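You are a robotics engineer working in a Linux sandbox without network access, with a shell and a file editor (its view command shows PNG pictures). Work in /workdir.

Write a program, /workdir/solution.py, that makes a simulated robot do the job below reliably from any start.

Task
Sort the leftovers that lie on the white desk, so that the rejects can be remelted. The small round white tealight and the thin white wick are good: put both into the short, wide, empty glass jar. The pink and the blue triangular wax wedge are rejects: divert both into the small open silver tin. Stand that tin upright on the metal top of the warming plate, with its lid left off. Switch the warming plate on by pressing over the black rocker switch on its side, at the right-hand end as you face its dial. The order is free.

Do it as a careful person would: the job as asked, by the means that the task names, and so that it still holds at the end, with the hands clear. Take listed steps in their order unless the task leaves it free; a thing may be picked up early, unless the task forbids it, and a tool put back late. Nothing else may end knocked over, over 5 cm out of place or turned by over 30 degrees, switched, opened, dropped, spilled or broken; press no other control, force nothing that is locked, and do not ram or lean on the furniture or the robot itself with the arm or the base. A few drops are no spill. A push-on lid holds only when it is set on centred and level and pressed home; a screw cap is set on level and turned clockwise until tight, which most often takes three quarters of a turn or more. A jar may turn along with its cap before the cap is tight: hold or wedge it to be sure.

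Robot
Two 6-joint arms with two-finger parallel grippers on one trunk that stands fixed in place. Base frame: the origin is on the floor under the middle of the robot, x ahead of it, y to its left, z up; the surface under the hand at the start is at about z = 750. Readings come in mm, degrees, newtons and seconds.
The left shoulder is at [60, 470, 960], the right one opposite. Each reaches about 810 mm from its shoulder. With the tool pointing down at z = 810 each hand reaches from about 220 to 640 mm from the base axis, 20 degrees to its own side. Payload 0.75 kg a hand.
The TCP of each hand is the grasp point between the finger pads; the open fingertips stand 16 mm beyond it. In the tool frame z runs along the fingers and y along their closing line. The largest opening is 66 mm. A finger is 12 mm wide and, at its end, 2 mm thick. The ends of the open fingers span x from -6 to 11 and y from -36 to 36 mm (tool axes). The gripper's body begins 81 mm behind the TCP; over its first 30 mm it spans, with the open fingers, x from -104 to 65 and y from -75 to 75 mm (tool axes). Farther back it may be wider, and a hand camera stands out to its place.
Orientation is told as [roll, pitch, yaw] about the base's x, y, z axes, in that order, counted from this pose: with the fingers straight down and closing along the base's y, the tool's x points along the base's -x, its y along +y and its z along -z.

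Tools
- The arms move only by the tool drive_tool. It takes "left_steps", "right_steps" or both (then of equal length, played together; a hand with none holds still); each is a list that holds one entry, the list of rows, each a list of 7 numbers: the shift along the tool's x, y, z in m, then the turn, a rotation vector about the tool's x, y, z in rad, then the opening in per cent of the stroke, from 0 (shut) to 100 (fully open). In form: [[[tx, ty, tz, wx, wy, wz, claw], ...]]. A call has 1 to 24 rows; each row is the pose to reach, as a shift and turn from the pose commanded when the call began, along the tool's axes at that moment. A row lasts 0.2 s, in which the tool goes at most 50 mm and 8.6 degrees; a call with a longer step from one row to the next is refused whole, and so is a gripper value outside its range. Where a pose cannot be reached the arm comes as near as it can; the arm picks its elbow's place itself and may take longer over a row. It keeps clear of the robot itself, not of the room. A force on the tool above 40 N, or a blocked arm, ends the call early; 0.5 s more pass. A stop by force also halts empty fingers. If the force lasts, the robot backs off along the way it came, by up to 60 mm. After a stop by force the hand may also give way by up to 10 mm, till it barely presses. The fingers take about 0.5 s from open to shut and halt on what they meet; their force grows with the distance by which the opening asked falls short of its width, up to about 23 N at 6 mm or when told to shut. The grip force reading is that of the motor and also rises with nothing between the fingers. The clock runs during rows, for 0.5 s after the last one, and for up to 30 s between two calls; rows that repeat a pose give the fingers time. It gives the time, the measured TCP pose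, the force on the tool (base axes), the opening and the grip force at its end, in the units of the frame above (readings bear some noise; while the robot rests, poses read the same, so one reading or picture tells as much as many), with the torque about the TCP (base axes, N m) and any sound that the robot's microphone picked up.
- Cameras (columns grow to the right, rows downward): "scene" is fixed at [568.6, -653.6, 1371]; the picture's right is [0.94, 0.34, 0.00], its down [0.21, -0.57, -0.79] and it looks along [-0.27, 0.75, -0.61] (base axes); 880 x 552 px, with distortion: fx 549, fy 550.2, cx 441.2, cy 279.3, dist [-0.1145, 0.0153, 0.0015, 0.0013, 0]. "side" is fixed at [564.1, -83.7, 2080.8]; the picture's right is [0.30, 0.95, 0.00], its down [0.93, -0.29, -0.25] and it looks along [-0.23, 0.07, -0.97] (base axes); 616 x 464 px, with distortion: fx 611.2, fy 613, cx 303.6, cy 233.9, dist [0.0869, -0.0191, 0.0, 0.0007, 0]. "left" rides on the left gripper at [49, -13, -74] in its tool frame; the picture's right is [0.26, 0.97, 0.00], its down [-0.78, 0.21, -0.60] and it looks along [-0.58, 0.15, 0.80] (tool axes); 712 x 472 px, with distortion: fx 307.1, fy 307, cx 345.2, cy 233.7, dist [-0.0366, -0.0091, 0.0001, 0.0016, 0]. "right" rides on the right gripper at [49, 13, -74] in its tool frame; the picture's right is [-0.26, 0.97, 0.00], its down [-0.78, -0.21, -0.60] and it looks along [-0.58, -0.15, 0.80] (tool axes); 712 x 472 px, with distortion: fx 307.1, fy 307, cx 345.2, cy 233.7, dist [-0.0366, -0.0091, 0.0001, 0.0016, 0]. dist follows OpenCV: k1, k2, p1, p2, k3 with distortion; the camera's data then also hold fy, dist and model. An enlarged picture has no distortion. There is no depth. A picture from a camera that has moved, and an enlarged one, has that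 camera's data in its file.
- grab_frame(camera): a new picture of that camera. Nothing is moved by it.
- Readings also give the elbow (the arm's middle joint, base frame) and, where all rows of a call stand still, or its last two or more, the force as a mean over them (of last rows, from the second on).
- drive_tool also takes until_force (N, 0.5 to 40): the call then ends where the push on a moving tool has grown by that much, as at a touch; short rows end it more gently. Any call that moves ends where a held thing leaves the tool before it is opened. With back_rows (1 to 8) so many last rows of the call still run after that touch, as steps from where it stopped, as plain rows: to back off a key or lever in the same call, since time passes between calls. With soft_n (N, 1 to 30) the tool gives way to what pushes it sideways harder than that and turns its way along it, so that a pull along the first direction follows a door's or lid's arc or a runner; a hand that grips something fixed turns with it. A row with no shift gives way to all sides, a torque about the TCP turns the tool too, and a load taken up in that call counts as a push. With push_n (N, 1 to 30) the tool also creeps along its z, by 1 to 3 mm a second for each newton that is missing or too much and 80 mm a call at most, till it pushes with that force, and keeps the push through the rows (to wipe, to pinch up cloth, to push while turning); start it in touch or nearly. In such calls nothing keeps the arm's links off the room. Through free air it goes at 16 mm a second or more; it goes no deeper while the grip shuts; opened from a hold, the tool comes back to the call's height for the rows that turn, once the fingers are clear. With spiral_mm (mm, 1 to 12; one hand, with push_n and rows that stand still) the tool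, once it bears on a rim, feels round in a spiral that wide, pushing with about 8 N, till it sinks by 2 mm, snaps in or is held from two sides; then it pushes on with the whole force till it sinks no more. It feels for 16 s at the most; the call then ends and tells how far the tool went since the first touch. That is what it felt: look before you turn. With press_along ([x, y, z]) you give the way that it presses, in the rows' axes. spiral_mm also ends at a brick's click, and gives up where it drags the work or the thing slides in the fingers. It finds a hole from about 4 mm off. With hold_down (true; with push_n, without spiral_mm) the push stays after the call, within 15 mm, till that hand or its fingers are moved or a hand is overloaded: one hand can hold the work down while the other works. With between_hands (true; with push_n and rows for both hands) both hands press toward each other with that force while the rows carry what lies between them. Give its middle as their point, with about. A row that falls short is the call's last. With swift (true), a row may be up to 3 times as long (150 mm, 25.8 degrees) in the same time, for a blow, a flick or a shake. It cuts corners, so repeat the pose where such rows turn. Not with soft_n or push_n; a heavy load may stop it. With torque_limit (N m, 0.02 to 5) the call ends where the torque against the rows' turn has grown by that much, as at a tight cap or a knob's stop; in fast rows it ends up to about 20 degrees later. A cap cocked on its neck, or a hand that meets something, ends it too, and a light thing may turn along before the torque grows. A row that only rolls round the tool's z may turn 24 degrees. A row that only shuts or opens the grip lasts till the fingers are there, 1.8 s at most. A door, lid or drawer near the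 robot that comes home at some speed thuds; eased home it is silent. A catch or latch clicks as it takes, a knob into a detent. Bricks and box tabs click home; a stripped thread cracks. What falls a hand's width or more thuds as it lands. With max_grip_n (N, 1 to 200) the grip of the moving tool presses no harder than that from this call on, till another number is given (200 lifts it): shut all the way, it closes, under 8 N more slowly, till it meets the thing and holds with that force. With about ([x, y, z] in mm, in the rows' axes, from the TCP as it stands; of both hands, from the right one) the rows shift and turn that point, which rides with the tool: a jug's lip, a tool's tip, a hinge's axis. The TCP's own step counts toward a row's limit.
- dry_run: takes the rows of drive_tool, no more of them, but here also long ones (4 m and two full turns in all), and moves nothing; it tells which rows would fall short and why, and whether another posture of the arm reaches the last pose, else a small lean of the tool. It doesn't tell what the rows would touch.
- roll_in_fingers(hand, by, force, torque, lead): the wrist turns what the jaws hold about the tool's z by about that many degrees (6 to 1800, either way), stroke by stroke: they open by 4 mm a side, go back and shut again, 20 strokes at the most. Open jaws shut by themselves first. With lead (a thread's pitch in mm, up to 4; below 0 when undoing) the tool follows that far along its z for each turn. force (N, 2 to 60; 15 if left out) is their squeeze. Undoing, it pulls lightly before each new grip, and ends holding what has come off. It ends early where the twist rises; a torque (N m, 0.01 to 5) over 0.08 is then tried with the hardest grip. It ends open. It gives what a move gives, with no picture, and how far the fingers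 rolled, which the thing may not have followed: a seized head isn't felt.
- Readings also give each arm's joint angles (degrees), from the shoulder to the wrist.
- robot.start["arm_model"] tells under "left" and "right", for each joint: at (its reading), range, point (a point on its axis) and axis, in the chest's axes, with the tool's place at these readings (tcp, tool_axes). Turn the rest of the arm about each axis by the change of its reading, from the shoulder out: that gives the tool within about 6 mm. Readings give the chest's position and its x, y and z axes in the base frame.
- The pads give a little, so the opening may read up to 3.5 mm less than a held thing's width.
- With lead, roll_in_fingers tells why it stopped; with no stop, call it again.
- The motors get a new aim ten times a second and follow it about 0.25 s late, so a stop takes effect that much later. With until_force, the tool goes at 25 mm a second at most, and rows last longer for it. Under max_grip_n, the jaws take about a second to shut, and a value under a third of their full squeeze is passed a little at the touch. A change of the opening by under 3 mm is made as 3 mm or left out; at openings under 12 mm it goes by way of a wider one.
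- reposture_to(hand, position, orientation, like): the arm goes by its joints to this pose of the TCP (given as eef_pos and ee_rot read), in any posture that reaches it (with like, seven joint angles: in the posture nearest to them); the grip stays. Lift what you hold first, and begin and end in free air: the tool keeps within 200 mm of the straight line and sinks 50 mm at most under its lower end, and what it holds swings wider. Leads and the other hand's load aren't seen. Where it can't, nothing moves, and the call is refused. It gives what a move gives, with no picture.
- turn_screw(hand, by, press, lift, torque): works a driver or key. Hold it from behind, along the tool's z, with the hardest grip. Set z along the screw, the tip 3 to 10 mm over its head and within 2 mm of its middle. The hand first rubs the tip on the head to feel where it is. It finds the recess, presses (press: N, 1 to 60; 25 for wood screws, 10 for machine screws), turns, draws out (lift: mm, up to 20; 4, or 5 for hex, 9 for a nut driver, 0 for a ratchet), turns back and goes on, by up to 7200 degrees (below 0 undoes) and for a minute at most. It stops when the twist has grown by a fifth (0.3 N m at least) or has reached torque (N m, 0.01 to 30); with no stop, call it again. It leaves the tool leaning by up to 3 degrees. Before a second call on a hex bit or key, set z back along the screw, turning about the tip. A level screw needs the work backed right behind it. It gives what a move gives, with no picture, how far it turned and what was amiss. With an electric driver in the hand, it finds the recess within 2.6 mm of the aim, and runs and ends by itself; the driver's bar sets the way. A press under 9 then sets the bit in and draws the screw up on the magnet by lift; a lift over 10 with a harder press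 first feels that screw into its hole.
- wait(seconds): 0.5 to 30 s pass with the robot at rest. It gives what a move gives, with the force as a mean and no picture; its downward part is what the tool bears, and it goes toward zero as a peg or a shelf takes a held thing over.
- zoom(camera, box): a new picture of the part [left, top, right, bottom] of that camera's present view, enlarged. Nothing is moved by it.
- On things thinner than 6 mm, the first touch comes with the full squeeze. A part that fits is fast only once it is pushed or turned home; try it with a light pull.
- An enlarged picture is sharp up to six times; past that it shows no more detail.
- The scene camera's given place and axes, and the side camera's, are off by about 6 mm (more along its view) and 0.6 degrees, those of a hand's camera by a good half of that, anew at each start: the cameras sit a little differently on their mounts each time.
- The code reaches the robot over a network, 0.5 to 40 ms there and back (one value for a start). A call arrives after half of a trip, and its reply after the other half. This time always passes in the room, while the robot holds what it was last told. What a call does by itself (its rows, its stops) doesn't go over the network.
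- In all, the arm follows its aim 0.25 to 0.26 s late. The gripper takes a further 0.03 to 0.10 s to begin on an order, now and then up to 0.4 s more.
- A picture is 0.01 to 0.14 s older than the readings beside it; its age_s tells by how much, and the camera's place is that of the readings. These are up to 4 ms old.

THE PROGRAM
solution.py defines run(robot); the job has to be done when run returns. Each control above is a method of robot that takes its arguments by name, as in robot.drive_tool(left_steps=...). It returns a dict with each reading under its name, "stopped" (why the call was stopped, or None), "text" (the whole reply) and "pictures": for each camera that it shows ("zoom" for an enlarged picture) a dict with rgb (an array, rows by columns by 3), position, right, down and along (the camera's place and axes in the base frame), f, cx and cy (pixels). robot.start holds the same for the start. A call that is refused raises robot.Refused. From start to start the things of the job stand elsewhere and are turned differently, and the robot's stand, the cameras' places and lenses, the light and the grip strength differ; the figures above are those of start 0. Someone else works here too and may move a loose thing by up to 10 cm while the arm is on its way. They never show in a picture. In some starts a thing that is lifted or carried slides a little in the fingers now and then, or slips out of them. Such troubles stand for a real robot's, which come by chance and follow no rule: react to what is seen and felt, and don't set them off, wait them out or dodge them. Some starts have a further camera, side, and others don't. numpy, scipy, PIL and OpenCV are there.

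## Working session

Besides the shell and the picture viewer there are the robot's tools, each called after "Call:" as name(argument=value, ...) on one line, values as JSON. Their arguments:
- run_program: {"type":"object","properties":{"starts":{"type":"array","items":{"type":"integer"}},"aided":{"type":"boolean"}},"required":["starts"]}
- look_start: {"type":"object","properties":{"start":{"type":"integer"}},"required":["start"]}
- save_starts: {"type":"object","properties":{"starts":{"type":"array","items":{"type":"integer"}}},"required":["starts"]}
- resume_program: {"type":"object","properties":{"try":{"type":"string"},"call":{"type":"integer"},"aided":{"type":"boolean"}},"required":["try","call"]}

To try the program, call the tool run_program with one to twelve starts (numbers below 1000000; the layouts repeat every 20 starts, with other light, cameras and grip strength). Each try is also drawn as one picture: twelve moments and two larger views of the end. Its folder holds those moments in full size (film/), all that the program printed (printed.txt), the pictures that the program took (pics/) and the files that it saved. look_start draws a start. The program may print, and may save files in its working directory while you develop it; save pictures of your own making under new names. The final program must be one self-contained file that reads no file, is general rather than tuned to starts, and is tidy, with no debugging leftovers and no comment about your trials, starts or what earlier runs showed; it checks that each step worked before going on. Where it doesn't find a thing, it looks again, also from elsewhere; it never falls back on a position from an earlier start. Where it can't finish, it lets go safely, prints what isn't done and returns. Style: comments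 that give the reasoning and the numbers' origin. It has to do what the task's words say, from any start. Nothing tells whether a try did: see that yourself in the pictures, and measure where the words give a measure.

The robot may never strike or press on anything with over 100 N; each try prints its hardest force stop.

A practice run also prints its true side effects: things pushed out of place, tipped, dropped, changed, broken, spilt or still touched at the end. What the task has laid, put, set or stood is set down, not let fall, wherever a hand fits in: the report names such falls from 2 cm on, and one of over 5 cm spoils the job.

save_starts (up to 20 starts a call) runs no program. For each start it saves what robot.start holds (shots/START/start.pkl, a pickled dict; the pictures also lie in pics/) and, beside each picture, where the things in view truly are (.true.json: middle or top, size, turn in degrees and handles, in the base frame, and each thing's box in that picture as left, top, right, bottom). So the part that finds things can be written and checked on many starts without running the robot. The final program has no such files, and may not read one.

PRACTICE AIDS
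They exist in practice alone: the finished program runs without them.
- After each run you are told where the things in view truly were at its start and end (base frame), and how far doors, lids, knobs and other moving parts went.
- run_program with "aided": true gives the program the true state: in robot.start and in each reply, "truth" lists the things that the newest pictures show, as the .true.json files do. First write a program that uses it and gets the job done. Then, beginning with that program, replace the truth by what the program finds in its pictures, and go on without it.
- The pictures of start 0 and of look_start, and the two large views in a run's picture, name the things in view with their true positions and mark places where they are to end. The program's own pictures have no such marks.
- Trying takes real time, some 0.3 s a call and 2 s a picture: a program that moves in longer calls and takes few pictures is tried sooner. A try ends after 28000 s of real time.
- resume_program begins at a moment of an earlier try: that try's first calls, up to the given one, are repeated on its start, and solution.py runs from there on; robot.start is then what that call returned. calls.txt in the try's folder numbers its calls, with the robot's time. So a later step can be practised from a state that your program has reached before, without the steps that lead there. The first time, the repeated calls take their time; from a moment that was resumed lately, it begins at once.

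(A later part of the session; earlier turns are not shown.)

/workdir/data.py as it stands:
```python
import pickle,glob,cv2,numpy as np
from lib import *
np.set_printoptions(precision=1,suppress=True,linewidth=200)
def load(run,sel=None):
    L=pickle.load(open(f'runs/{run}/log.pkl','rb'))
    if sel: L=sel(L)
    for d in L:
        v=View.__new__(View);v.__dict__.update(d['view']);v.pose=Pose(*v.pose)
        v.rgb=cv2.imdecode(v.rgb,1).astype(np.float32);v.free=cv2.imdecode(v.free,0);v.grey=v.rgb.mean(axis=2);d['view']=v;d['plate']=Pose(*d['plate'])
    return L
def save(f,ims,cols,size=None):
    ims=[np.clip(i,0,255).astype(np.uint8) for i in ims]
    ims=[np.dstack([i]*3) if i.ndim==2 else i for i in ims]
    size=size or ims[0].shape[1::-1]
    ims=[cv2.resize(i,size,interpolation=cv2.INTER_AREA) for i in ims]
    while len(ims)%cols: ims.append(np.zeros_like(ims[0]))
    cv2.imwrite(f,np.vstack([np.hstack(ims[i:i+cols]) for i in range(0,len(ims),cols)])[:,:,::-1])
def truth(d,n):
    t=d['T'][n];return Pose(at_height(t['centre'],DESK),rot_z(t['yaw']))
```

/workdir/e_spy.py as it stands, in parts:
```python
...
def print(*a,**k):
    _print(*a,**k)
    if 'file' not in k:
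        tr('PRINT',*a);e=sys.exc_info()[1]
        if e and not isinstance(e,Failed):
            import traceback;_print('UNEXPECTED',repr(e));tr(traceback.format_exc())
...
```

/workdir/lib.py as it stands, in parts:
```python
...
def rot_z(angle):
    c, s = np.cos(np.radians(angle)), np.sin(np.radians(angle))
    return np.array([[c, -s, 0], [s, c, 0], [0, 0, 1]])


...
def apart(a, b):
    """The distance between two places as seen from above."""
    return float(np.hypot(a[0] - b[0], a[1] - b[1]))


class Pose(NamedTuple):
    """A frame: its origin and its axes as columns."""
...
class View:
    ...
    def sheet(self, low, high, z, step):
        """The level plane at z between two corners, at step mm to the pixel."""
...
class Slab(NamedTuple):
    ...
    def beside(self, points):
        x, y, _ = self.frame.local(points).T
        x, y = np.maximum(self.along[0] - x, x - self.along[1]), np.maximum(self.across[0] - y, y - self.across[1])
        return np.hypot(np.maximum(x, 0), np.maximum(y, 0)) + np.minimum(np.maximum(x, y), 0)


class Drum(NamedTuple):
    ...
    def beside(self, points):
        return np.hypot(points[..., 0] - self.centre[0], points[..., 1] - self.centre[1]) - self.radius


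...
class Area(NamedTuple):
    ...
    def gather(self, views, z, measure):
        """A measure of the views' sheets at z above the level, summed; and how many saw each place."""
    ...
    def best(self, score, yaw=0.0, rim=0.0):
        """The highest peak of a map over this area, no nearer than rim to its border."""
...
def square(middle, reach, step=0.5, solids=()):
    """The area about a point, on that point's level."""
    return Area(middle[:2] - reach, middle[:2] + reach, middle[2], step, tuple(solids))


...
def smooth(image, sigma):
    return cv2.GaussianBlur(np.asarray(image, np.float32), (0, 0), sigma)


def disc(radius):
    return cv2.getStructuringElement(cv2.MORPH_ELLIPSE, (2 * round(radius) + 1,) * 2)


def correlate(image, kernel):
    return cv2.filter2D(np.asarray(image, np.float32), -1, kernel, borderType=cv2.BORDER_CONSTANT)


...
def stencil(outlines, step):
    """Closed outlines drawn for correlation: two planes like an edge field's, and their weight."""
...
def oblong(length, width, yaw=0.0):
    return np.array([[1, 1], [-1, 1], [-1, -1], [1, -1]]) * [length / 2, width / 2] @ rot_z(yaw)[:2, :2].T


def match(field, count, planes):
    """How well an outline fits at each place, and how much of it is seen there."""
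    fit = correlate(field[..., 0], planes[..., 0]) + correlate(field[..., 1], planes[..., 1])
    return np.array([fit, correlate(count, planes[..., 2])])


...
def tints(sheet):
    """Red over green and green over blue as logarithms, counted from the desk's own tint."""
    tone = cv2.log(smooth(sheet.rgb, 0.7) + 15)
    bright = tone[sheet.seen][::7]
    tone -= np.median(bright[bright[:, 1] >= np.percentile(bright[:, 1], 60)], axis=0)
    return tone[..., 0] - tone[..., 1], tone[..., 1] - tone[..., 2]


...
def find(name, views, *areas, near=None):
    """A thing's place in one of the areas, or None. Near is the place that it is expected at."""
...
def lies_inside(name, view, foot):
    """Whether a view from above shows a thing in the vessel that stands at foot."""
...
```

View /workdir/pics/a.png

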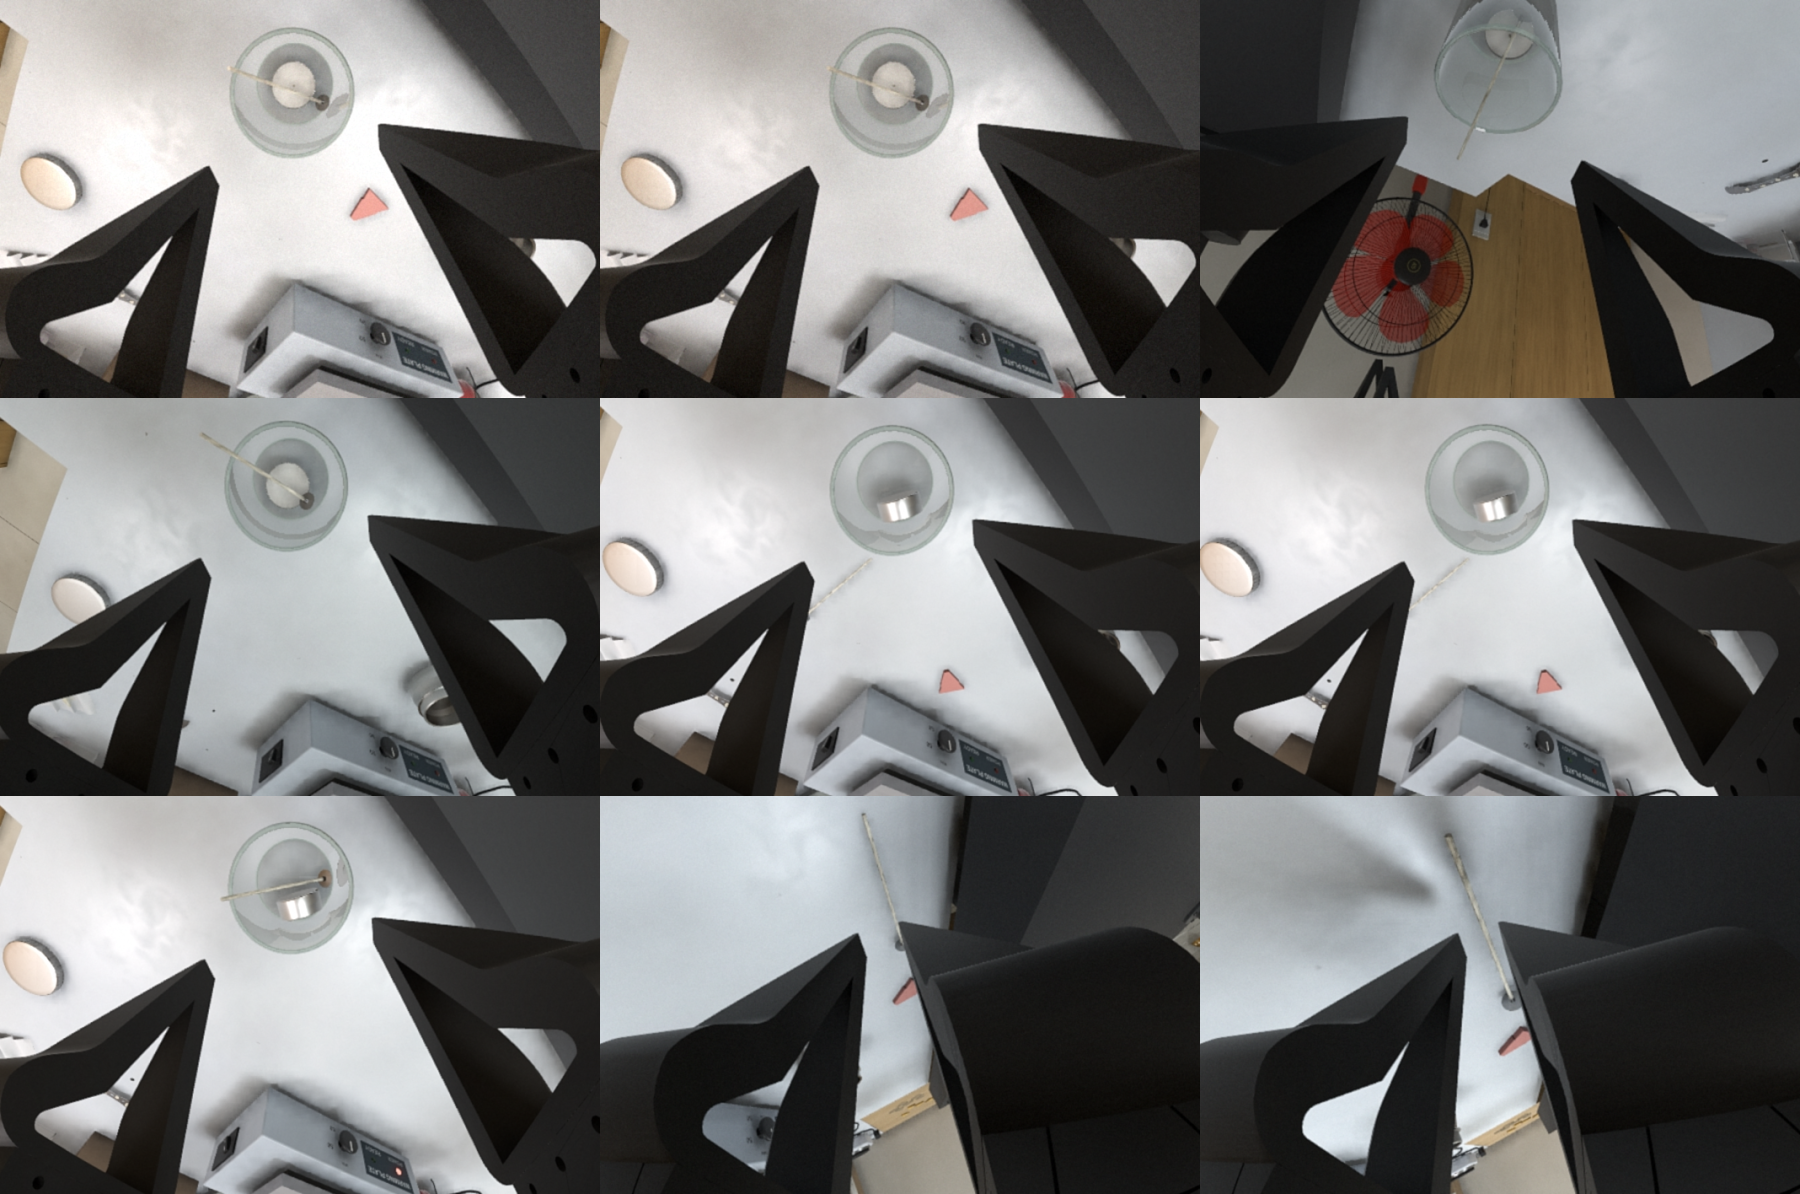

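```bash
cd /workdir && cat > t_b.py <<'E'
import pickle,glob,os,numpy as np
out=[]
for f in sorted(glob.glob('runs/*/log.pkl')):
    run=f.split('/')[1]
    if int(run[:3])<18: continue
    try: L=pickle.load(open(f,'rb'))
    except Exception as e: print(run,e);continue
    n=0
    for d in L:
        if isinstance(d,dict) and d['tag']=='spot jar' and not d['held'] and d.get('T'):
            d['run']=run;out.append(d);n+=1
    del L
print(len(out))
os.makedirs('runs/jarset',exist_ok=True)
pickle.dump(out,open('runs/jarset/log.pkl','wb'))
E
python3 t_b.py; ls -la runs/jarset; cat t_in2.py | head -30
```

```text
86
total 36172
drwxr-xr-x  2 agent agent     4096 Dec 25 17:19 .
drwxr-xr-x 75 agent agent     4096 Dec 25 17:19 ..
-rw-r--r--  1 agent agent 37029721 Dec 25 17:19 log.pkl
from data import *
import copy
from multiprocessing import Pool
cv2.setNumThreads(1)
def rect(a,b): return np.array([[a,b],[-a,b],[-a,-b],[a,-b]],float)
def seen_from(v,F):
    w=copy.copy(v);w.pose=F.inverse().then(v.pose);return w
def tl(V,p):
    a=Area(p-60,p+60,p[2]+7,.5).round(p,60,.5);s=a.best(ring_map('tealight',V,a),rim=40)
    g=lambda r:np.median(sample(V[0].grey,V[0].project(s.place.place(circle(r,16)))))
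    return f'{s.score:.2f} x{g(14)/g(23):.2f}'
def one(r):
    L=load(r);o=r[9:];last=None
    for d in L:
        V=[d['view']];t=d['tag']
        if t in('check tealight',) : o+=f' | tea {tl(V,truth(d,"jar").p)}'
        if t=='spot jar' and d['held'][0]=='tealight': o+=f' (empty {tl(V,truth(d,"jar").p)})'
        if t.startswith('hold') and 'wedge' in t:
            side,pose,op,ld=d['arm'];pose=Pose(*pose);v=d['view'];v.free=np.pad(np.ones_like(v.grey[2:-2,2:-2],np.uint8),2)
            for s_,(lo,hi) in itertools.product((-1,1),((0,30),(30,62))): v.hide(pose.place(np.vstack([finger_section(u,op,s_) for u in (lo,hi)])),v.focal[0]/55)
            F=pose.then(Pose(*d['held'][1]).inverse());a=Area(np.full(2,-70.),np.full(2,70.),0,1.)
            s=find_wedge(t[5:],[seen_from(v,F)],a);T=d['T'][t[5:]]
            o+=f' | W {s.place.p[:2]} {bearing(s.place.R[:,0]):.0f}° {s.score:.2f}'
        if t.startswith('spot') and not d['held'] and last!=t:
            n=t[5:];S=[PLANK]+plate_solids(d['plate'])+[solid_of(m,truth(d,m)) for m in d['T'] if m not in d['done']]
            a=Area(AREA[0],AREA[1],solids=tuple(S)).round(truth(d,n).p,150,1.)
            o+=' N'+'/'.join(f'{find(m,V,a).score:.2f}' for m in VESSELS)
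        last=t
    return o
with Pool(2) as P: print('\n'.join(P.map(one,('016_start4','016_start8','016_start13','016_start18','016_start22','013_start0','013_start1','013_start3'),1)))
```

```bash
cd /workdir && cat > t_c.py <<'E'
from data import *
from multiprocessing import Pool
cv2.setNumThreads(1)
L=load('jarset')
def inj(d,n):
    T=d['T'];return n in T and apart(T[n]['centre'],T['jar']['centre'])<35
def bar(yaw,step,half_len=25):
    half=int(34/step)
    grid=step*(np.moveaxis(np.indices((2*half+1,)*2),0,-1)-half)
    along,across=np.abs(np.moveaxis(grid@rot_z(yaw)[:2,:2],-1,0))
    line=np.exp(-.5*(across/1.0)**2)*(along<half_len);beside=np.exp(-.5*((across-5)/1.2)**2)*(along<half_len)
    return (line/line.sum()-beside/beside.sum()).astype(np.float32)
def one(i):
    d=L[i];v=d['view'];old=Pose(*d['places']['jar']) if 'jar' in d['places'] else truth(d,'jar')
    j=find('jar',[v],square(truth(d,'jar').p,85))
    if j is None: return f'{i} none'
    foot=j.p
    area=square(foot,60);field,count=area.gather([v],50,edge_field)
    maps=(match(field,count,stencil([oblong(50,2.8,yaw)],area.step)) for yaw in range(0,180,3))
    a=max(area.best(fit/(seen+.25),rim=42).score for fit,seen in maps)
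    sh=v.sheet(area.low,area.high,800,.5);y=sum(tints(sh))
    ln,c=area.gather([v],50,thin_lines)
    th=cv2.morphologyEx(y,cv2.MORPH_TOPHAT,disc(7));g=np.median(th[sh.seen][::7]);ty=np.tanh((th-g)/(.02+3*g))
    b=max(area.best(correlate(ln[...,0],bar(yaw,.5)),rim=42).score for yaw in range(0,180,3))
    c=max(area.best(correlate(ty,bar(yaw,.5)),rim=42).score for yaw in range(0,180,3))
    return f"{int(inj(d,'wick'))} {int(inj(d,'tealight'))} {i:2d} {d['run']} {d['call']:3d} edge {a:.2f} thin {b:.2f} yel {c:.2f} tea {int(lies_inside('tealight',v,foot))} tilt {d['T']['tealight']['tilt']}"
with Pool(2) as P: print('\n'.join(sorted(P.map(one,range(len(L)),1))))
E
python3 t_c.py
```

```text
0 0 41 026_start62 110 edge 0.14 thin 0.20 yel 0.10 tea 0 tilt 90
0 0 42 026_start62 190 edge 0.16 thin 0.21 yel 0.09 tea 0 tilt 90
0 0 43 026_start62 531 edge 0.14 thin 0.23 yel 0.08 tea 0 tilt 90
0 0 44 026_start62 611 edge 0.16 thin 0.19 yel 0.09 tea 0 tilt 90
0 0 45 026_start62 691 edge 0.13 thin 0.21 yel 0.08 tea 0 tilt 90
0 0 46 026_start62 827 edge 0.17 thin 0.21 yel 0.09 tea 0 tilt 90
0 0 47 026_start62 907 edge 0.14 thin 0.18 yel 0.08 tea 0 tilt 90
0 0 48 026_start62 989 edge 0.13 thin 0.21 yel 0.11 tea 0 tilt 90
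0 0 49 026_start62 1069 edge 0.13 thin 0.20 yel 0.09 tea 0 tilt 90
0 0 50 026_start62 1149 edge 0.14 thin 0.20 yel 0.09 tea 0 tilt 90
0 0 51 026_start62 1333 edge 0.14 thin 0.19 yel 0.11 tea 0 tilt 90
0 0 52 026_start62 1621 edge 0.15 thin 0.21 yel 0.12 tea 0 tilt 90
0 1  0 019_start29  80 edge 0.20 thin 0.16 yel 0.13 tea 1 tilt 0
0 1  2 019_start30  82 edge 0.18 thin 0.19 yel 0.12 tea 1 tilt 0
0 1  4 019_start31  78 edge 0.28 thin 0.20 yel 0.14 tea 1 tilt 0
0 1  6 019_start32  77 edge 0.16 thin 0.18 yel 0.13 tea 1 tilt 0
0 1  8 019_start34  84 edge 0.19 thin 0.19 yel 0.13 tea 1 tilt 0
0 1 10 019_start35  83 edge 0.23 thin 0.19 yel 0.10 tea 1 tilt 0
0 1 12 019_start36  87 edge 0.17 thin 0.18 yel 0.14 tea 1 tilt 0
0 1 14 019_start37  78 edge 0.19 thin 0.17 yel 0.12 tea 1 tilt 0
0 1 16 019_start39  81 edge 0.18 thin 0.18 yel 0.14 tea 1 tilt 0
0 1 18 023_start40  77 edge 0.17 thin 0.16 yel 0.11 tea 1 tilt 0
0 1 20 023_start41  81 edge 0.21 thin 0.21 yel 0.09 tea 1 tilt 0
0 1 22 023_start42  77 edge 0.17 thin 0.18 yel 0.12 tea 1 tilt 0
0 1 24 023_start43  86 edge 0.19 thin 0.18 yel 0.14 tea 1 tilt 0
0 1 26 023_start44  80 edge 0.19 thin 0.18 yel 0.12 tea 1 tilt 0
0 1 28 023_start47  80 edge 0.16 thin 0.17 yel 0.14 tea 1 tilt 0
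0 1 31 023_start48  82 edge 0.22 thin 0.19 yel 0.16 tea 1 tilt 0
0 1 33 023_start53  79 edge 0.22 thin 0.19 yel 0.14 tea 1 tilt 0
0 1 39 026_start61 128 edge 0.21 thin 0.19 yel 0.13 tea 1 tilt 0
0 1 53 026_start65 130 edge 0.19 thin 0.19 yel 0.13 tea 1 tilt 0
0 1 55 026_start66 109 edge 0.15 thin 0.16 yel 0.13 tea 1 tilt 0
0 1 57 027_start45  79 edge 0.18 thin 0.19 yel 0.09 tea 1 tilt 0
0 1 60 027_start46 112 edge 0.20 thin 0.19 yel 0.12 tea 1 tilt 0
0 1 62 027_start49  83 edge 0.19 thin 0.20 yel 0.14 tea 1 tilt 0
0 1 64 027_start50  84 edge 0.17 thin 0.18 yel 0.15 tea 1 tilt 0
0 1 66 027_start51  84 edge 0.21 thin 0.27 yel 0.30 tea 0 tilt 90
0 1 67 027_start51 114 edge 0.24 thin 0.25 yel 0.29 tea 0 tilt 90
0 1 68 027_start51 260 edge 0.22 thin 0.25 yel 0.28 tea 0 tilt 90
0 1 71 027_start54 116 edge 0.17 thin 0.19 yel 0.15 tea 1 tilt 0
0 1 73 027_start55  80 edge 0.18 thin 0.20 yel 0.11 tea 1 tilt 0
0 1 75 027_start56  83 edge 0.19 thin 0.18 yel 0.15 tea 1 tilt 0
0 1 78 027_start58  77 edge 0.20 thin 0.19 yel 0.12 tea 1 tilt 0
0 1 80 027_start59  77 edge 0.17 thin 0.17 yel 0.14 tea 1 tilt 0
0 1 82 027_start72 109 edge 0.16 thin 0.19 yel 0.15 tea 1 tilt 0
0 1 84 027_start77  75 edge 0.20 thin 0.17 yel 0.13 tea 1 tilt 0
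1 1  1 019_start29 108 edge 0.50 thin 0.50 yel 0.88 tea 1 tilt 0
1 1  3 019_start30 111 edge 0.65 thin 0.41 yel 0.80 tea 1 tilt 0
1 1  5 019_start31 107 edge 0.44 thin 0.63 yel 0.68 tea 1 tilt 0
1 1  7 019_start32 111 edge 0.54 thin 0.44 yel 0.87 tea 1 tilt 0
1 1  9 019_start34 110 edge 0.34 thin 0.43 yel 0.89 tea 1 tilt 0
1 1 11 019_start35 148 edge 0.46 thin 0.55 yel 0.91 tea 1 tilt 0
1 1 13 019_start36 117 edge 0.32 thin 0.32 yel 0.62 tea 0 tilt 0
1 1 15 019_start37 107 edge 0.44 thin 0.56 yel 0.90 tea 1 tilt 0
1 1 17 019_start39 114 edge 0.63 thin 0.43 yel 0.94 tea 1 tilt 0
1 1 19 023_start40 103 edge 0.48 thin 0.51 yel 0.85 tea 1 tilt 0
1 1 21 023_start41 108 edge 0.50 thin 0.45 yel 0.82 tea 1 tilt 0
1 1 23 023_start42 123 edge 0.39 thin 0.65 yel 0.89 tea 1 tilt 0
1 1 25 023_start43 112 edge 0.48 thin 0.40 yel 0.75 tea 1 tilt 0
1 1 27 023_start44 137 edge 0.55 thin 0.39 yel 0.86 tea 1 tilt 0
1 1 29 023_start47 109 edge 0.27 thin 0.50 yel 0.73 tea 1 tilt 0
1 1 30 023_start47 139 edge 0.32 thin 0.59 yel 0.84 tea 1 tilt 0
1 1 32 023_start48 149 edge 0.59 thin 0.44 yel 0.65 tea 1 tilt 0
1 1 34 023_start53 106 edge 0.56 thin 0.43 yel 0.70 tea 1 tilt 0
1 1 35 024_start40  90 edge 0.48 thin 0.50 yel 0.89 tea 1 tilt 0
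1 1 36 024_start40 120 edge 0.43 thin 0.50 yel 0.86 tea 1 tilt 0
1 1 37 025_start40  90 edge 0.50 thin 0.47 yel 0.85 tea 1 tilt 0
1 1 38 025_start40 120 edge 0.46 thin 0.48 yel 0.85 tea 1 tilt 0
1 1 40 026_start61 205 edge 0.62 thin 0.47 yel 0.73 tea 1 tilt 0
1 1 54 026_start65 211 edge 0.44 thin 0.59 yel 0.84 tea 1 tilt 0
1 1 56 026_start66 197 edge 0.40 thin 0.44 yel 0.69 tea 1 tilt 0
1 1 58 027_start45 103 edge 0.28 thin 0.41 yel 0.66 tea 1 tilt 0
1 1 59 027_start45 133 edge 0.34 thin 0.47 yel 0.69 tea 1 tilt 0
1 1 61 027_start46 141 edge 0.45 thin 0.54 yel 0.89 tea 1 tilt 0
1 1 63 027_start49 113 edge 0.54 thin 0.46 yel 0.86 tea 1 tilt 0
1 1 65 027_start50 112 edge 0.63 thin 0.43 yel 0.84 tea 1 tilt 0
1 1 69 027_start51 312 edge 0.37 thin 0.30 yel 0.91 tea 0 tilt 90
1 1 70 027_start51 345 edge 0.45 thin 0.31 yel 0.80 tea 0 tilt 90
1 1 72 027_start54 144 edge 0.32 thin 0.35 yel 0.42 tea 0 tilt 0
1 1 74 027_start55 104 edge 0.48 thin 0.54 yel 0.91 tea 1 tilt 0
1 1 76 027_start56 114 edge 0.27 thin 0.44 yel 0.76 tea 0 tilt 0
1 1 77 027_start56 144 edge 0.49 thin 0.59 yel 0.59 tea 1 tilt 0
1 1 79 027_start58 326 edge 0.43 thin 0.49 yel 0.86 tea 1 tilt 0
1 1 81 027_start59 105 edge 0.38 thin 0.54 yel 0.92 tea 1 tilt 0
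1 1 83 027_start72 138 edge 0.33 thin 0.52 yel 0.82 tea 1 tilt 0
1 1 85 027_start77 102 edge 0.42 thin 0.61 yel 0.92 tea 1 tilt 0
```

```bash
cd /workdir && for f in runs/0{19,23,27}_*/trace.txt; do echo -n "$(echo $f | cut -d/ -f2) "; awk '/plan .* tealight/{l=$5" "$7" op"$10} /letgo/&&!d{print l,$0; d=1} /arrived tealight/&&!e{print "   ",$4,$5,$6,$7,$8; e=1}' $f | tr '\n' ' '; echo; done | cut -c1-150
```

```text
019_start29 right 0 op56   119  letgo 75 36.3 lean 0 low 802.8     True [352.0, -308.0, 765.0] 0 
019_start30 right 0 op56   118  letgo 77 36.4 lean 1 low 802.9     True [302.0, -317.0, 765.0] 0 
019_start31 right 28 op56   120  letgo 73 36.5 lean 20 low 804.2     True [274.0, -101.0, 765.0] 0 
019_start32 right 10 op56   118  letgo 72 36.3 lean 10 low 803.0     True [288.0, -270.0, 765.0] 0 
019_start34 right 10 op56   124  letgo 79 36.3 lean 9 low 802.6     True [269.0, -170.0, 765.0] 0 
019_start35 right 10 op56   120  letgo 78 36.4 lean 10 low 803.1     True [344.0, -163.0, 765.0] 0 
019_start36 right 20 op56   126  letgo 82 36.4 lean 10 low 800.0     True [278.0, -160.0, 765.0] 0 
019_start37 right 0 op56   114  letgo 73 36.3 lean 0 low 802.3     True [424.0, -369.0, 765.0] 0 
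019_start39 right 0 op56   120  letgo 76 36.4 lean 1 low 802.9     True [229.0, -287.0, 765.0] 0 
023_start40 right 0 op56   114  letgo 72 36.4 lean 1 low 802.9     True [258.0, -265.0, 765.0] 0 
023_start41 right 28 op56   119  letgo 76 36.7 lean 10 low 797.6     True [282.0, -264.0, 765.0] 0 
023_start42 right 0 op56   112  letgo 72 36.4 lean 1 low 801.2     True [349.0, -307.0, 765.0] 0 
023_start43 right 0 op56   124  letgo 81 36.6 lean 1 low 802.3     True [265.0, -335.0, 765.0] 0 
023_start44 right 0 op56   118  letgo 75 36.4 lean 0 low 803.3     True [305.0, -188.0, 765.0] 0 
023_start47 right 0 op56   116  letgo 75 36.4 lean 0 low 803.2     True [220.0, -195.0, 765.0] 0 
023_start48 right 10 op56   117  letgo 77 36.4 lean 10 low 803.1     True [357.0, -366.0, 765.0] 0 
023_start53 right 10 op56   117  letgo 74 36.7 lean 9 low 802.3     True [270.0, -302.0, 765.0] 0 
027_start45 right 0 op56   113  letgo 74 36.5 lean 0 low 803.3     True [287.0, -160.0, 765.0] 0 
027_start46 right 0 op56   168  letgo 107 36.5 lean 0 low 804.5     True [301.0, -279.0, 765.0] 0 
027_start49 right 0 op56   118  letgo 78 36.4 lean 0 low 803.0     True [352.0, -307.0, 765.0] 0 
027_start50 right 0 op56   117  letgo 79 36.7 lean 0 low 802.7     True [303.0, -314.0, 765.0] 0 
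027_start51 right 28 op56   120  letgo 79 36.4 lean 20 low 803.5     False [277.0, -95.0, 776.0] 90 
027_start54 right 28 op56   169  letgo 111 36.5 lean 9 low 797.6     True [266.0, -170.0, 765.0] 0 
027_start55 right 10 op56   116  letgo 75 36.3 lean 10 low 802.9     True [333.0, -169.0, 765.0] 0 
027_start56 right 20 op56   119  letgo 78 36.4 lean 10 low 800.0     True [282.0, -159.0, 765.0] 0 
027_start58 right 0 op56   112  letgo 72 36.4 lean 1 low 802.4     True [335.0, -298.0, 765.0] 0 
027_start59 right 0 op56   108  letgo 72 36.5 lean 0 low 802.5     True [228.0, -288.0, 765.0] 0 
027_start72 right 10 op56   164  letgo 104 36.6 lean 10 low 803.3     True [285.0, -265.0, 765.0] 0 
027_start77 right 0 op56   107  letgo 70 36.4 lean 0 low 803.8     True [423.0, -369.0, 765.0] 0 
```

```bash
cd /workdir && cat > t_b.py <<'E'
import pickle,glob,os,numpy as np
out=[]
for f in sorted(glob.glob('runs/0*/log.pkl')):
    run=f.split('/')[1]
    if int(run[:3])<18: continue
    L=pickle.load(open(f,'rb'))
    for d in L:
        if isinstance(d,dict) and d['tag']=='spot jar' and d['held'] and d['held'][0]=='tealight' and d.get('T'):
            d['run']=run;out.append(d);break
    del L
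print(len(out))
os.makedirs('runs/jarempty',exist_ok=True)
pickle.dump(out,open('runs/jarempty/log.pkl','wb'))
E
python3 t_b.py
cat > t_d.py <<'E'
from data import *
def inj(d,n):
    T=d['T'];return n in T and apart(T[n]['centre'],T['jar']['centre'])<35
L=load('jarempty')+load('jarset',lambda L:[d for d in L if not inj(d,'wick') and not(d['run']=='026_start62' and d['call']>200)] +[d for d in L if inj(d,'wick') and (d['run'][-2:] in('51','36','54','56'))])
ims=[];rows=[]
for i,d in enumerate(L):
    v=d['view'];j=find('jar',[v],square(truth(d,'jar').p,85))
    if j is None: continue
    sh=v.sheet(j.p[:2]-45,j.p[:2]+45,757,.5);r=np.hypot(*(np.indices(sh.seen.shape)*.5-45))
    tone=smooth(np.log(sh.rgb.mean(axis=2)+15),2)[(r<30)&sh.seen]
    lab=inj(d,'tealight') and not d['held']
    rows.append((int(lab),np.diff(np.percentile(tone,[10,90]))[0],np.diff(np.percentile(tone,[50,92]))[0],d['run'],d['call'],d['T']['tealight']['tilt']))
    ims.append(sh.rgb*np.where(sh.seen,1,.5)[...,None])
for r in sorted(rows): print('%d %.2f %.2f %s %d %d'%r,end=' | ')
save('pics/a.png',ims,13,(130,130))
E
python3 t_d.py
```

```text
32
0 0.05 0.03 027_start77 66 1 | 0 0.05 0.02 027_start45 67 0 | 0 0.06 0.04 027_start58 67 0 | 0 0.06 0.04 027_start50 72 0 | 0 0.06 0.04 019_start29 70 0 | 0 0.06 0.04 023_start43 75 1 | 0 0.06 0.04 019_start30 70 0 | 0 0.06 0.04 027_start46 103 0 | 0 0.06 0.05 027_start49 72 0 | 0 0.06 0.05 023_start42 67 0 | 0 0.07 0.04 026_start66 69 0 | 0 0.07 0.02 026_start65 118 0 | 0 0.07 0.03 023_start40 67 0 | 0 0.07 0.05 023_start44 71 1 | 0 0.07 0.05 019_start37 69 0 | 0 0.09 0.05 026_start62 190 90 | 0 0.09 0.05 026_start62 110 90 | 0 0.11 0.06 027_start59 67 0 | 0 0.11 0.06 019_start39 69 0 | 0 0.13 0.07 023_start47 70 0 | 0 0.13 0.03 027_start54 104 18 | 0 0.14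 0.02 023_start53 67 0 | 0 0.14 0.03 023_start41 69 18 | 0 0.15 0.04 027_start56 71 11 | 0 0.15 0.03 027_start72 98 0 | 0 0.15 0.04 027_start55 68 0 | 0 0.15 0.04 026_start61 117 0 | 0 0.16 0.02 019_start32 65 0 | 0 0.16 0.06 023_start48 71 1 | 0 0.16 0.03 019_start34 72 0 | 0 0.16 0.05 019_start35 75 0 | 0 0.28 0.06 027_start51 73 8 | 0 0.29 0.06 019_start31 69 8 | 0 0.30 0.04 019_start36 75 11 | 1 0.15 0.07 019_start36 117 0 | 1 0.24 0.09 027_start56 114 0 | 1 0.25 0.08 027_start54 144 0 | 1 0.36 0.16 019_start35 83 0 | 1 0.36 0.30 027_start51 84 90 | 1 0.37 0.22 027_start77 75 0 | 1 0.37 0.20 023_start41 81 0 | 1 0.38 0.30 027_start51 260 90 | 1 0.38 0.24 027_start72 109 0 | 1 0.38 0.24 027_start55 80 0 | 1 0.38 0.26 027_start46 112 0 | 1 0.38 0.25 023_start48 82 0 | 1 0.38 0.24 027_start56 144 0 | 1 0.38 0.31 027_start51 114 90 | 1 0.39 0.24 019_start37 78 0 | 1 0.39 0.24 019_start29 80 0 | 1 0.39 0.24 026_start61 128 0 | 1 0.39 0.19 019_start31 78 0 | 1 0.39 0.25 027_start58 77 0 | 1 0.39 0.23 027_start49 83 0 | 1 0.39 0.24 027_start54 116 0 | 1 0.39 0.26 027_start56 83 0 | 1 0.40 0.22 023_start42 77 0 | 1 0.40 0.23 026_start66 109 0 | 1 0.40 0.26 023_start53 79 0 | 1 0.40 0.25 027_start50 84 0 | 1 0.40 0.23 019_start32 77 0 | 1 0.40 0.23 019_start34 84 0 | 1 0.41 0.24 023_start44 80 0 | 1 0.41 0.26 019_start36 87 0 | 1 0.41 0.25 026_start65 130 0 | 1 0.41 0.26 027_start45 79 0 | 1 0.42 0.24 019_start30 82 0 | 1 0.43 0.24 023_start43 86 0 | 1 0.44 0.33 027_start51 312 90 | 1 0.44 0.34 027_start51 345 90 | 1 0.45 0.23 023_start40 77 0 | 1 0.50 0.23 019_start39 81 0 | 1 0.53 0.22 027_start59 77 0 | 1 0.53 0.23 023_start47 80 0 | 
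```

View /workdir/pics/a.png

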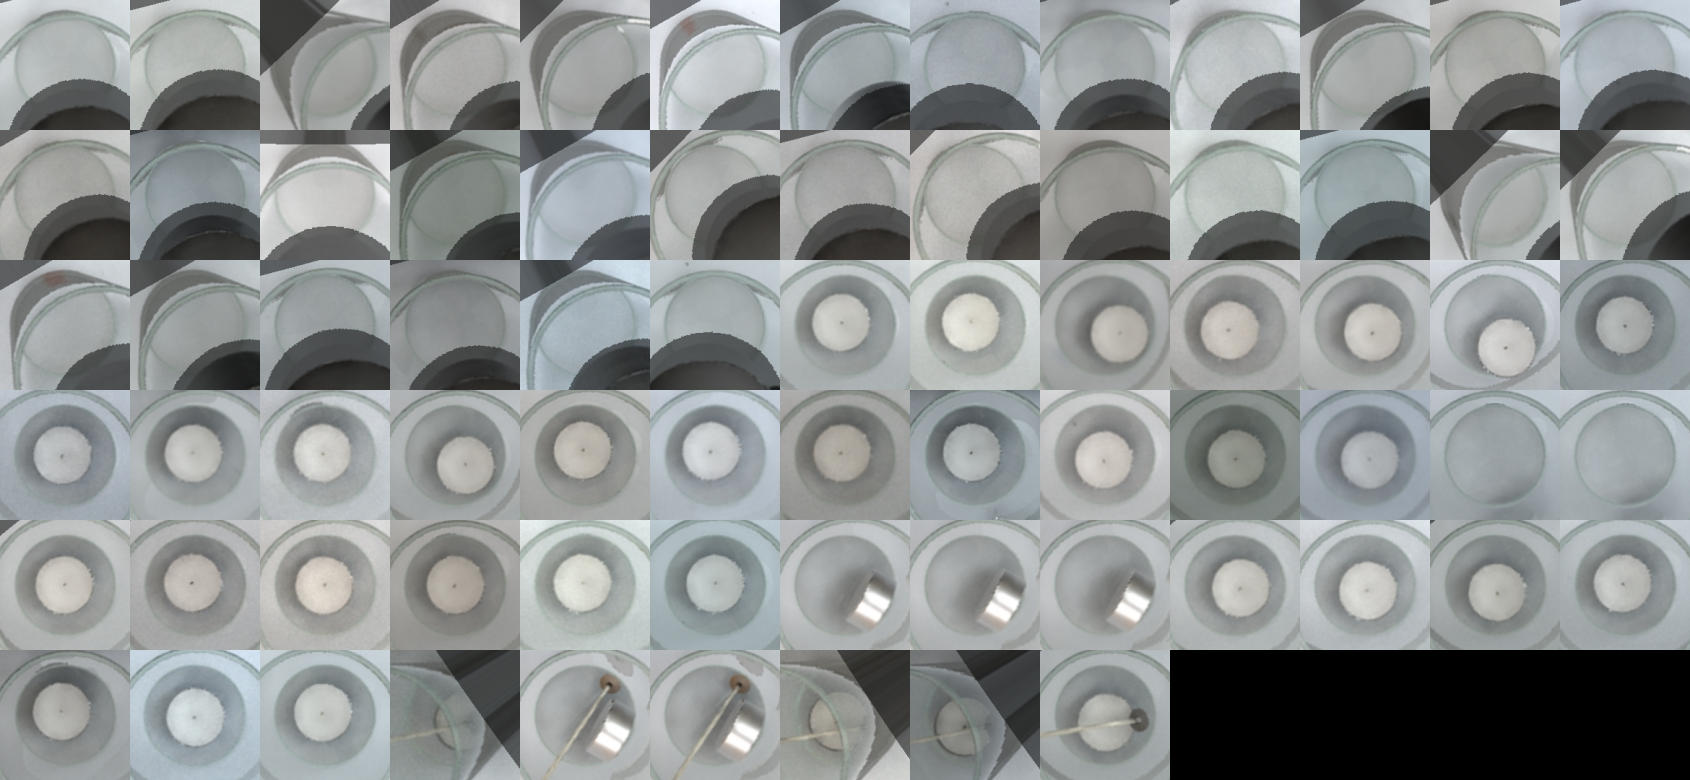

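```bash
cd /workdir && cat > t_e.py <<'E'
import re,glob,numpy as np
for f in sorted(glob.glob('runs/0[12][0-9]_*/trace.txt')):
    if not re.search('019|023|027',f): continue
    o=[]
    for l in open(f):
        m=re.search(r'wick\[[^\]]*\](-?\d+)° e\[\s*(\S+)\s+(\S+?)\s*\](-?\d+)°',l)
        if m:
            y=np.radians(float(m[1]));e=np.array([float(m[2]),float(m[3])]);o.append(('S' if 'survey' in l else 's')+'%5.1f/%4.1f'%(e@[np.cos(y),np.sin(y)],e@[-np.sin(y),np.cos(y)]))
    print(f[5:16],*o[:6])
E
python3 t_e.py
```

```text
019_start29 S -1.1/ 4.0 s  1.2/ 4.1 s  1.1/ 5.4
019_start30 S -1.3/ 0.4 s  2.4/ 0.2 s  3.7/ 0.3
019_start31 S -3.8/-4.4 s -2.9/-1.3 s -3.6/-1.4
019_start32 S  1.9/ 1.1 s  8.3/ 3.6 s 11.2/ 3.3 s 10.8/ 3.7
019_start34 S  1.8/ 0.4 s  2.6/ 1.0 s  5.2/ 2.4
019_start35 S  0.7/-0.4 s  4.6/-1.1 s  5.7/-1.7 S  0.9/-0.5 s  4.2/-1.9 s  1.8/-1.1
019_start36 S  0.7/-5.5 s  5.9/-3.6 s  5.8/-4.0
019_start37 S -3.0/-2.6 s  1.9/-3.6 s  3.0/-3.9
019_start39 S  1.3/-7.5 s  0.2/-7.7 s  5.4/-8.5 s  5.6/-8.1 s  7.3/-8.6
023_start40 S -3.7/ 1.9 s -0.2/ 2.9 s  1.0/ 3.1
023_start41 S -6.7/-0.9 s -3.0/-2.7 s -3.7/-3.3
023_start42 S -3.0/ 3.8 s -1.2/ 5.7 s -0.8/ 5.7 s  3.7/ 3.3 s  4.8/ 3.0
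023_start43 S -1.0/ 2.2 s  2.0/ 2.0 s  0.7/ 2.6
023_start44 S  2.5/ 1.1 s  0.7/ 3.2 s  8.2/ 2.1 s  7.7/ 2.8 s  8.1/ 2.4 s  1.8/-8.6
023_start47 S -0.8/ 2.1 s  4.5/ 2.0 s  4.4/ 2.2
023_start48 S -3.1/ 1.2 s -3.3/ 0.2 S -3.3/-0.7 s -4.0/-2.3 s -3.0/-2.2
023_start53 S  0.2/ 1.7 s  4.7/ 2.7 s  4.9/ 2.7
027_start45 S -3.1/ 1.7 s -2.3/ 0.0 s -0.3/-0.6
027_start46 S  2.5/ 3.1 S  1.8/ 3.2 s  7.9/ 2.7 s  7.4/ 2.9
027_start49 S -0.5/ 4.3 s  2.7/ 3.5 s  1.5/ 5.5
027_start50 S -1.1/ 0.6 s  2.7/ 0.5 s  2.9/ 0.2
027_start51 S -2.9/-4.1 S -1.7/-4.2 S -2.4/-4.2 S -1.6/-4.2 S -2.3/-4.2 s -2.9/-1.8
027_start54 S  0.5/ 0.7 S  0.6/ 0.5 s  2.2/ 1.7 s  4.9/ 2.4
027_start55 S  0.4/-0.2 s  5.4/-1.3 s  3.8/-0.6
027_start56 S -0.1/-5.1 s  5.5/-3.8 s  6.0/-3.6
027_start58 S  0.3/-1.4 s  3.0/-0.4 s 13.6/-1.2 s  3.3/-1.5 s  4.5/-1.0 s 12.9/-1.3
027_start59 S  1.8/-7.9 s  6.8/-8.7 s  8.0/-8.5
027_start72 S  1.6/ 1.9 S  0.7/ 2.0 s  8.9/ 2.3 s  8.6/ 2.7 s 10.3/ 2.6
027_start77 S -3.0/-3.9 s  1.2/-3.4 s  2.5/-3.5
```

```bash
cd /workdir && for f in runs/0{19,23,27}_*/trace.txt; do echo -n "$(echo $f | cut -d/ -f2) "; awk '/plan .* wick/{l=$4" "$6" t"$11; w=1} /hold/&&w{h=$4$5} /letgo/&&w&&!d{print l,h,$5,$6,$7,$8; d=1} /arrived wick/&&!e{print "   ",$4,$5,$6,$7,$8; e=1} /spot.*jar/{j=$5$6$7$8$9$10} END{print j}' $f | tr '\n' ' '; echo; done | cut -c1-150
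```

```text
019_start29 wick lean ttilt [-9.0.7 lean 35 low 776.6     True [351.0, -308.0, 806.0] 54 jar[351.-305.]e[-3.90.1] 
019_start30 wick lean ttilt [-20.80. lean 46 low 780.1     True [293.0, -322.0, 821.0] 50 jar[305.-314.]e[-0.8-0.3] 
019_start31 wick lean ttilt [31.60. lean 55 low 786.1     True [272.0, -114.0, 805.0] 55 jar[272.-108.]e[1.62.2] 
019_start32 wick lean ttilt [-20.80. lean 46 low 779.1     True [285.0, -270.0, 819.0] 47 jar[297.-262.]e[3.11.3] 
019_start34 wick lean ttilt [-20.80. lean 45 low 778.3     True [268.0, -185.0, 820.0] 48 jar[266.-172.]e[0.32.1] 
019_start35 wick lean ttilt [-36.20. lean 45 low 784.1     True [320.0, -165.0, 820.0] 48 jar[330.-169.]e[-1.30.8] 
019_start36 wick lean ttilt [-20.80. lean 45 low 776.3     True [280.0, -172.0, 821.0] 50 jar[277.-162.]e[-2.2-2.6] 
019_start37 wick lean ttilt [-20.80. lean 46 low 780.7     True [417.0, -358.0, 820.0] 49 jar[429.-363.]e[2.83.5] 
019_start39 wick lean ttilt [-20.80. lean 46 low 777.9     True [224.0, -293.0, 820.0] 48 jar[224.-285.]e[-8.0.5] 
023_start40 wick lean ttilt [-24.20. lean 45 low 792.6     True [259.0, -266.0, 806.0] 53 jar[259.-265.]e[-2.1-2.5] 
023_start41 wick lean ttilt [-20.80. lean 46 low 776.4     True [266.0, -279.0, 821.0] 50 jar[269.-272.]e[-7.6-1.6] 
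023_start42 wick lean ttilt [-10.7-1.4 lean 21 low 749.3     True [348.0, -308.0, 804.0] 88 jar[358.-304.]e[3.91.4] 
023_start43 wick lean ttilt [30.20. lean 56 low 777.3     True [252.0, -336.0, 823.0] 53 jar[270.-330.]e[0.81.6] 
023_start44 wick lean ttilt [5.8 lean 32 low 747.9     True [304.0, -189.0, 805.0] 59 jar[307.-190.]e[-0.7-3.8] 
023_start47 wick lean ttilt [-20.80. lean 46 low 778.3     False [220.0, -197.0, 805.0] 58 jar[224.-192.]e[0.9-0.5] 
023_start48 wick lean ttilt [-24.20. lean 46 low 792.2     True [353.0, -368.0, 807.0] 56 jar[353.-364.]e[-1.91.] 
023_start53 wick lean ttilt [-20.80. lean 46 low 778.3     True [257.0, -309.0, 821.0] 50 jar[268.-302.]e[-0.90.4] 
027_start45 wick lean ttilt [-24.20. lean 45 low 792.4     False [289.0, -161.0, 806.0] 53 jar[287.-157.]e[-0.81.] 
027_start46 wick lean ttilt [-20.80. lean 45 low 778.9     True [299.0, -280.0, 806.0] 54 jar[306.-277.]e[3.42.] 
027_start49 wick lean ttilt [-9.0.7 lean 35 low 775.7     True [352.0, -308.0, 806.0] 53 jar[352.-304.]e[-3.50.9] 
027_start50 wick lean ttilt [-20.80. lean 45 low 777.8     True [296.0, -320.0, 819.0] 47 jar[305.-314.]e[-1.2-0.2] 
027_start51 wick lean ttilt [31.60. lean 55 low 785.5     True [272.0, -115.0, 806.0] 54 jar[271.-108.]e[1.51.5] 
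027_start54 wick lean ttilt [-20.80. lean 45 low 780.2     True [267.0, -185.0, 820.0] 48 jar[266.-172.]e[-0.21.9] 
027_start55 wick lean ttilt [-9.0.7 lean 35 low 777.1     True [317.0, -169.0, 819.0] 75 jar[330.-170.]e[-1.40.1] 
027_start56 wick lean ttilt [-20.80. lean 45 low 780.9     False [281.0, -174.0, 821.0] 50 jar[278.-163.]e[-0.9-3.4] 
027_start58 wick lean ttilt [13.1-6.9 lean 20 low 790.5     True [335.0, -297.0, 805.0] 53 jar[336.-297.]e[-1.8-0.8] 
027_start59 wick lean ttilt [-20.80. lean 45 low 777.7     True [227.0, -289.0, 807.0] 55 jar[223.-285.]e[-8.7-0.4] 
027_start72 wick lean ttilt [-20.80. lean 46 low 778.1     True [282.0, -266.0, 805.0] 59 jar[288.-263.]e[3.22.5] 
027_start77 wick lean ttilt [-20.80. lean 45 low 777.4     True [423.0, -366.0, 806.0] 53 jar[430.-363.]e[3.64.7] 
```

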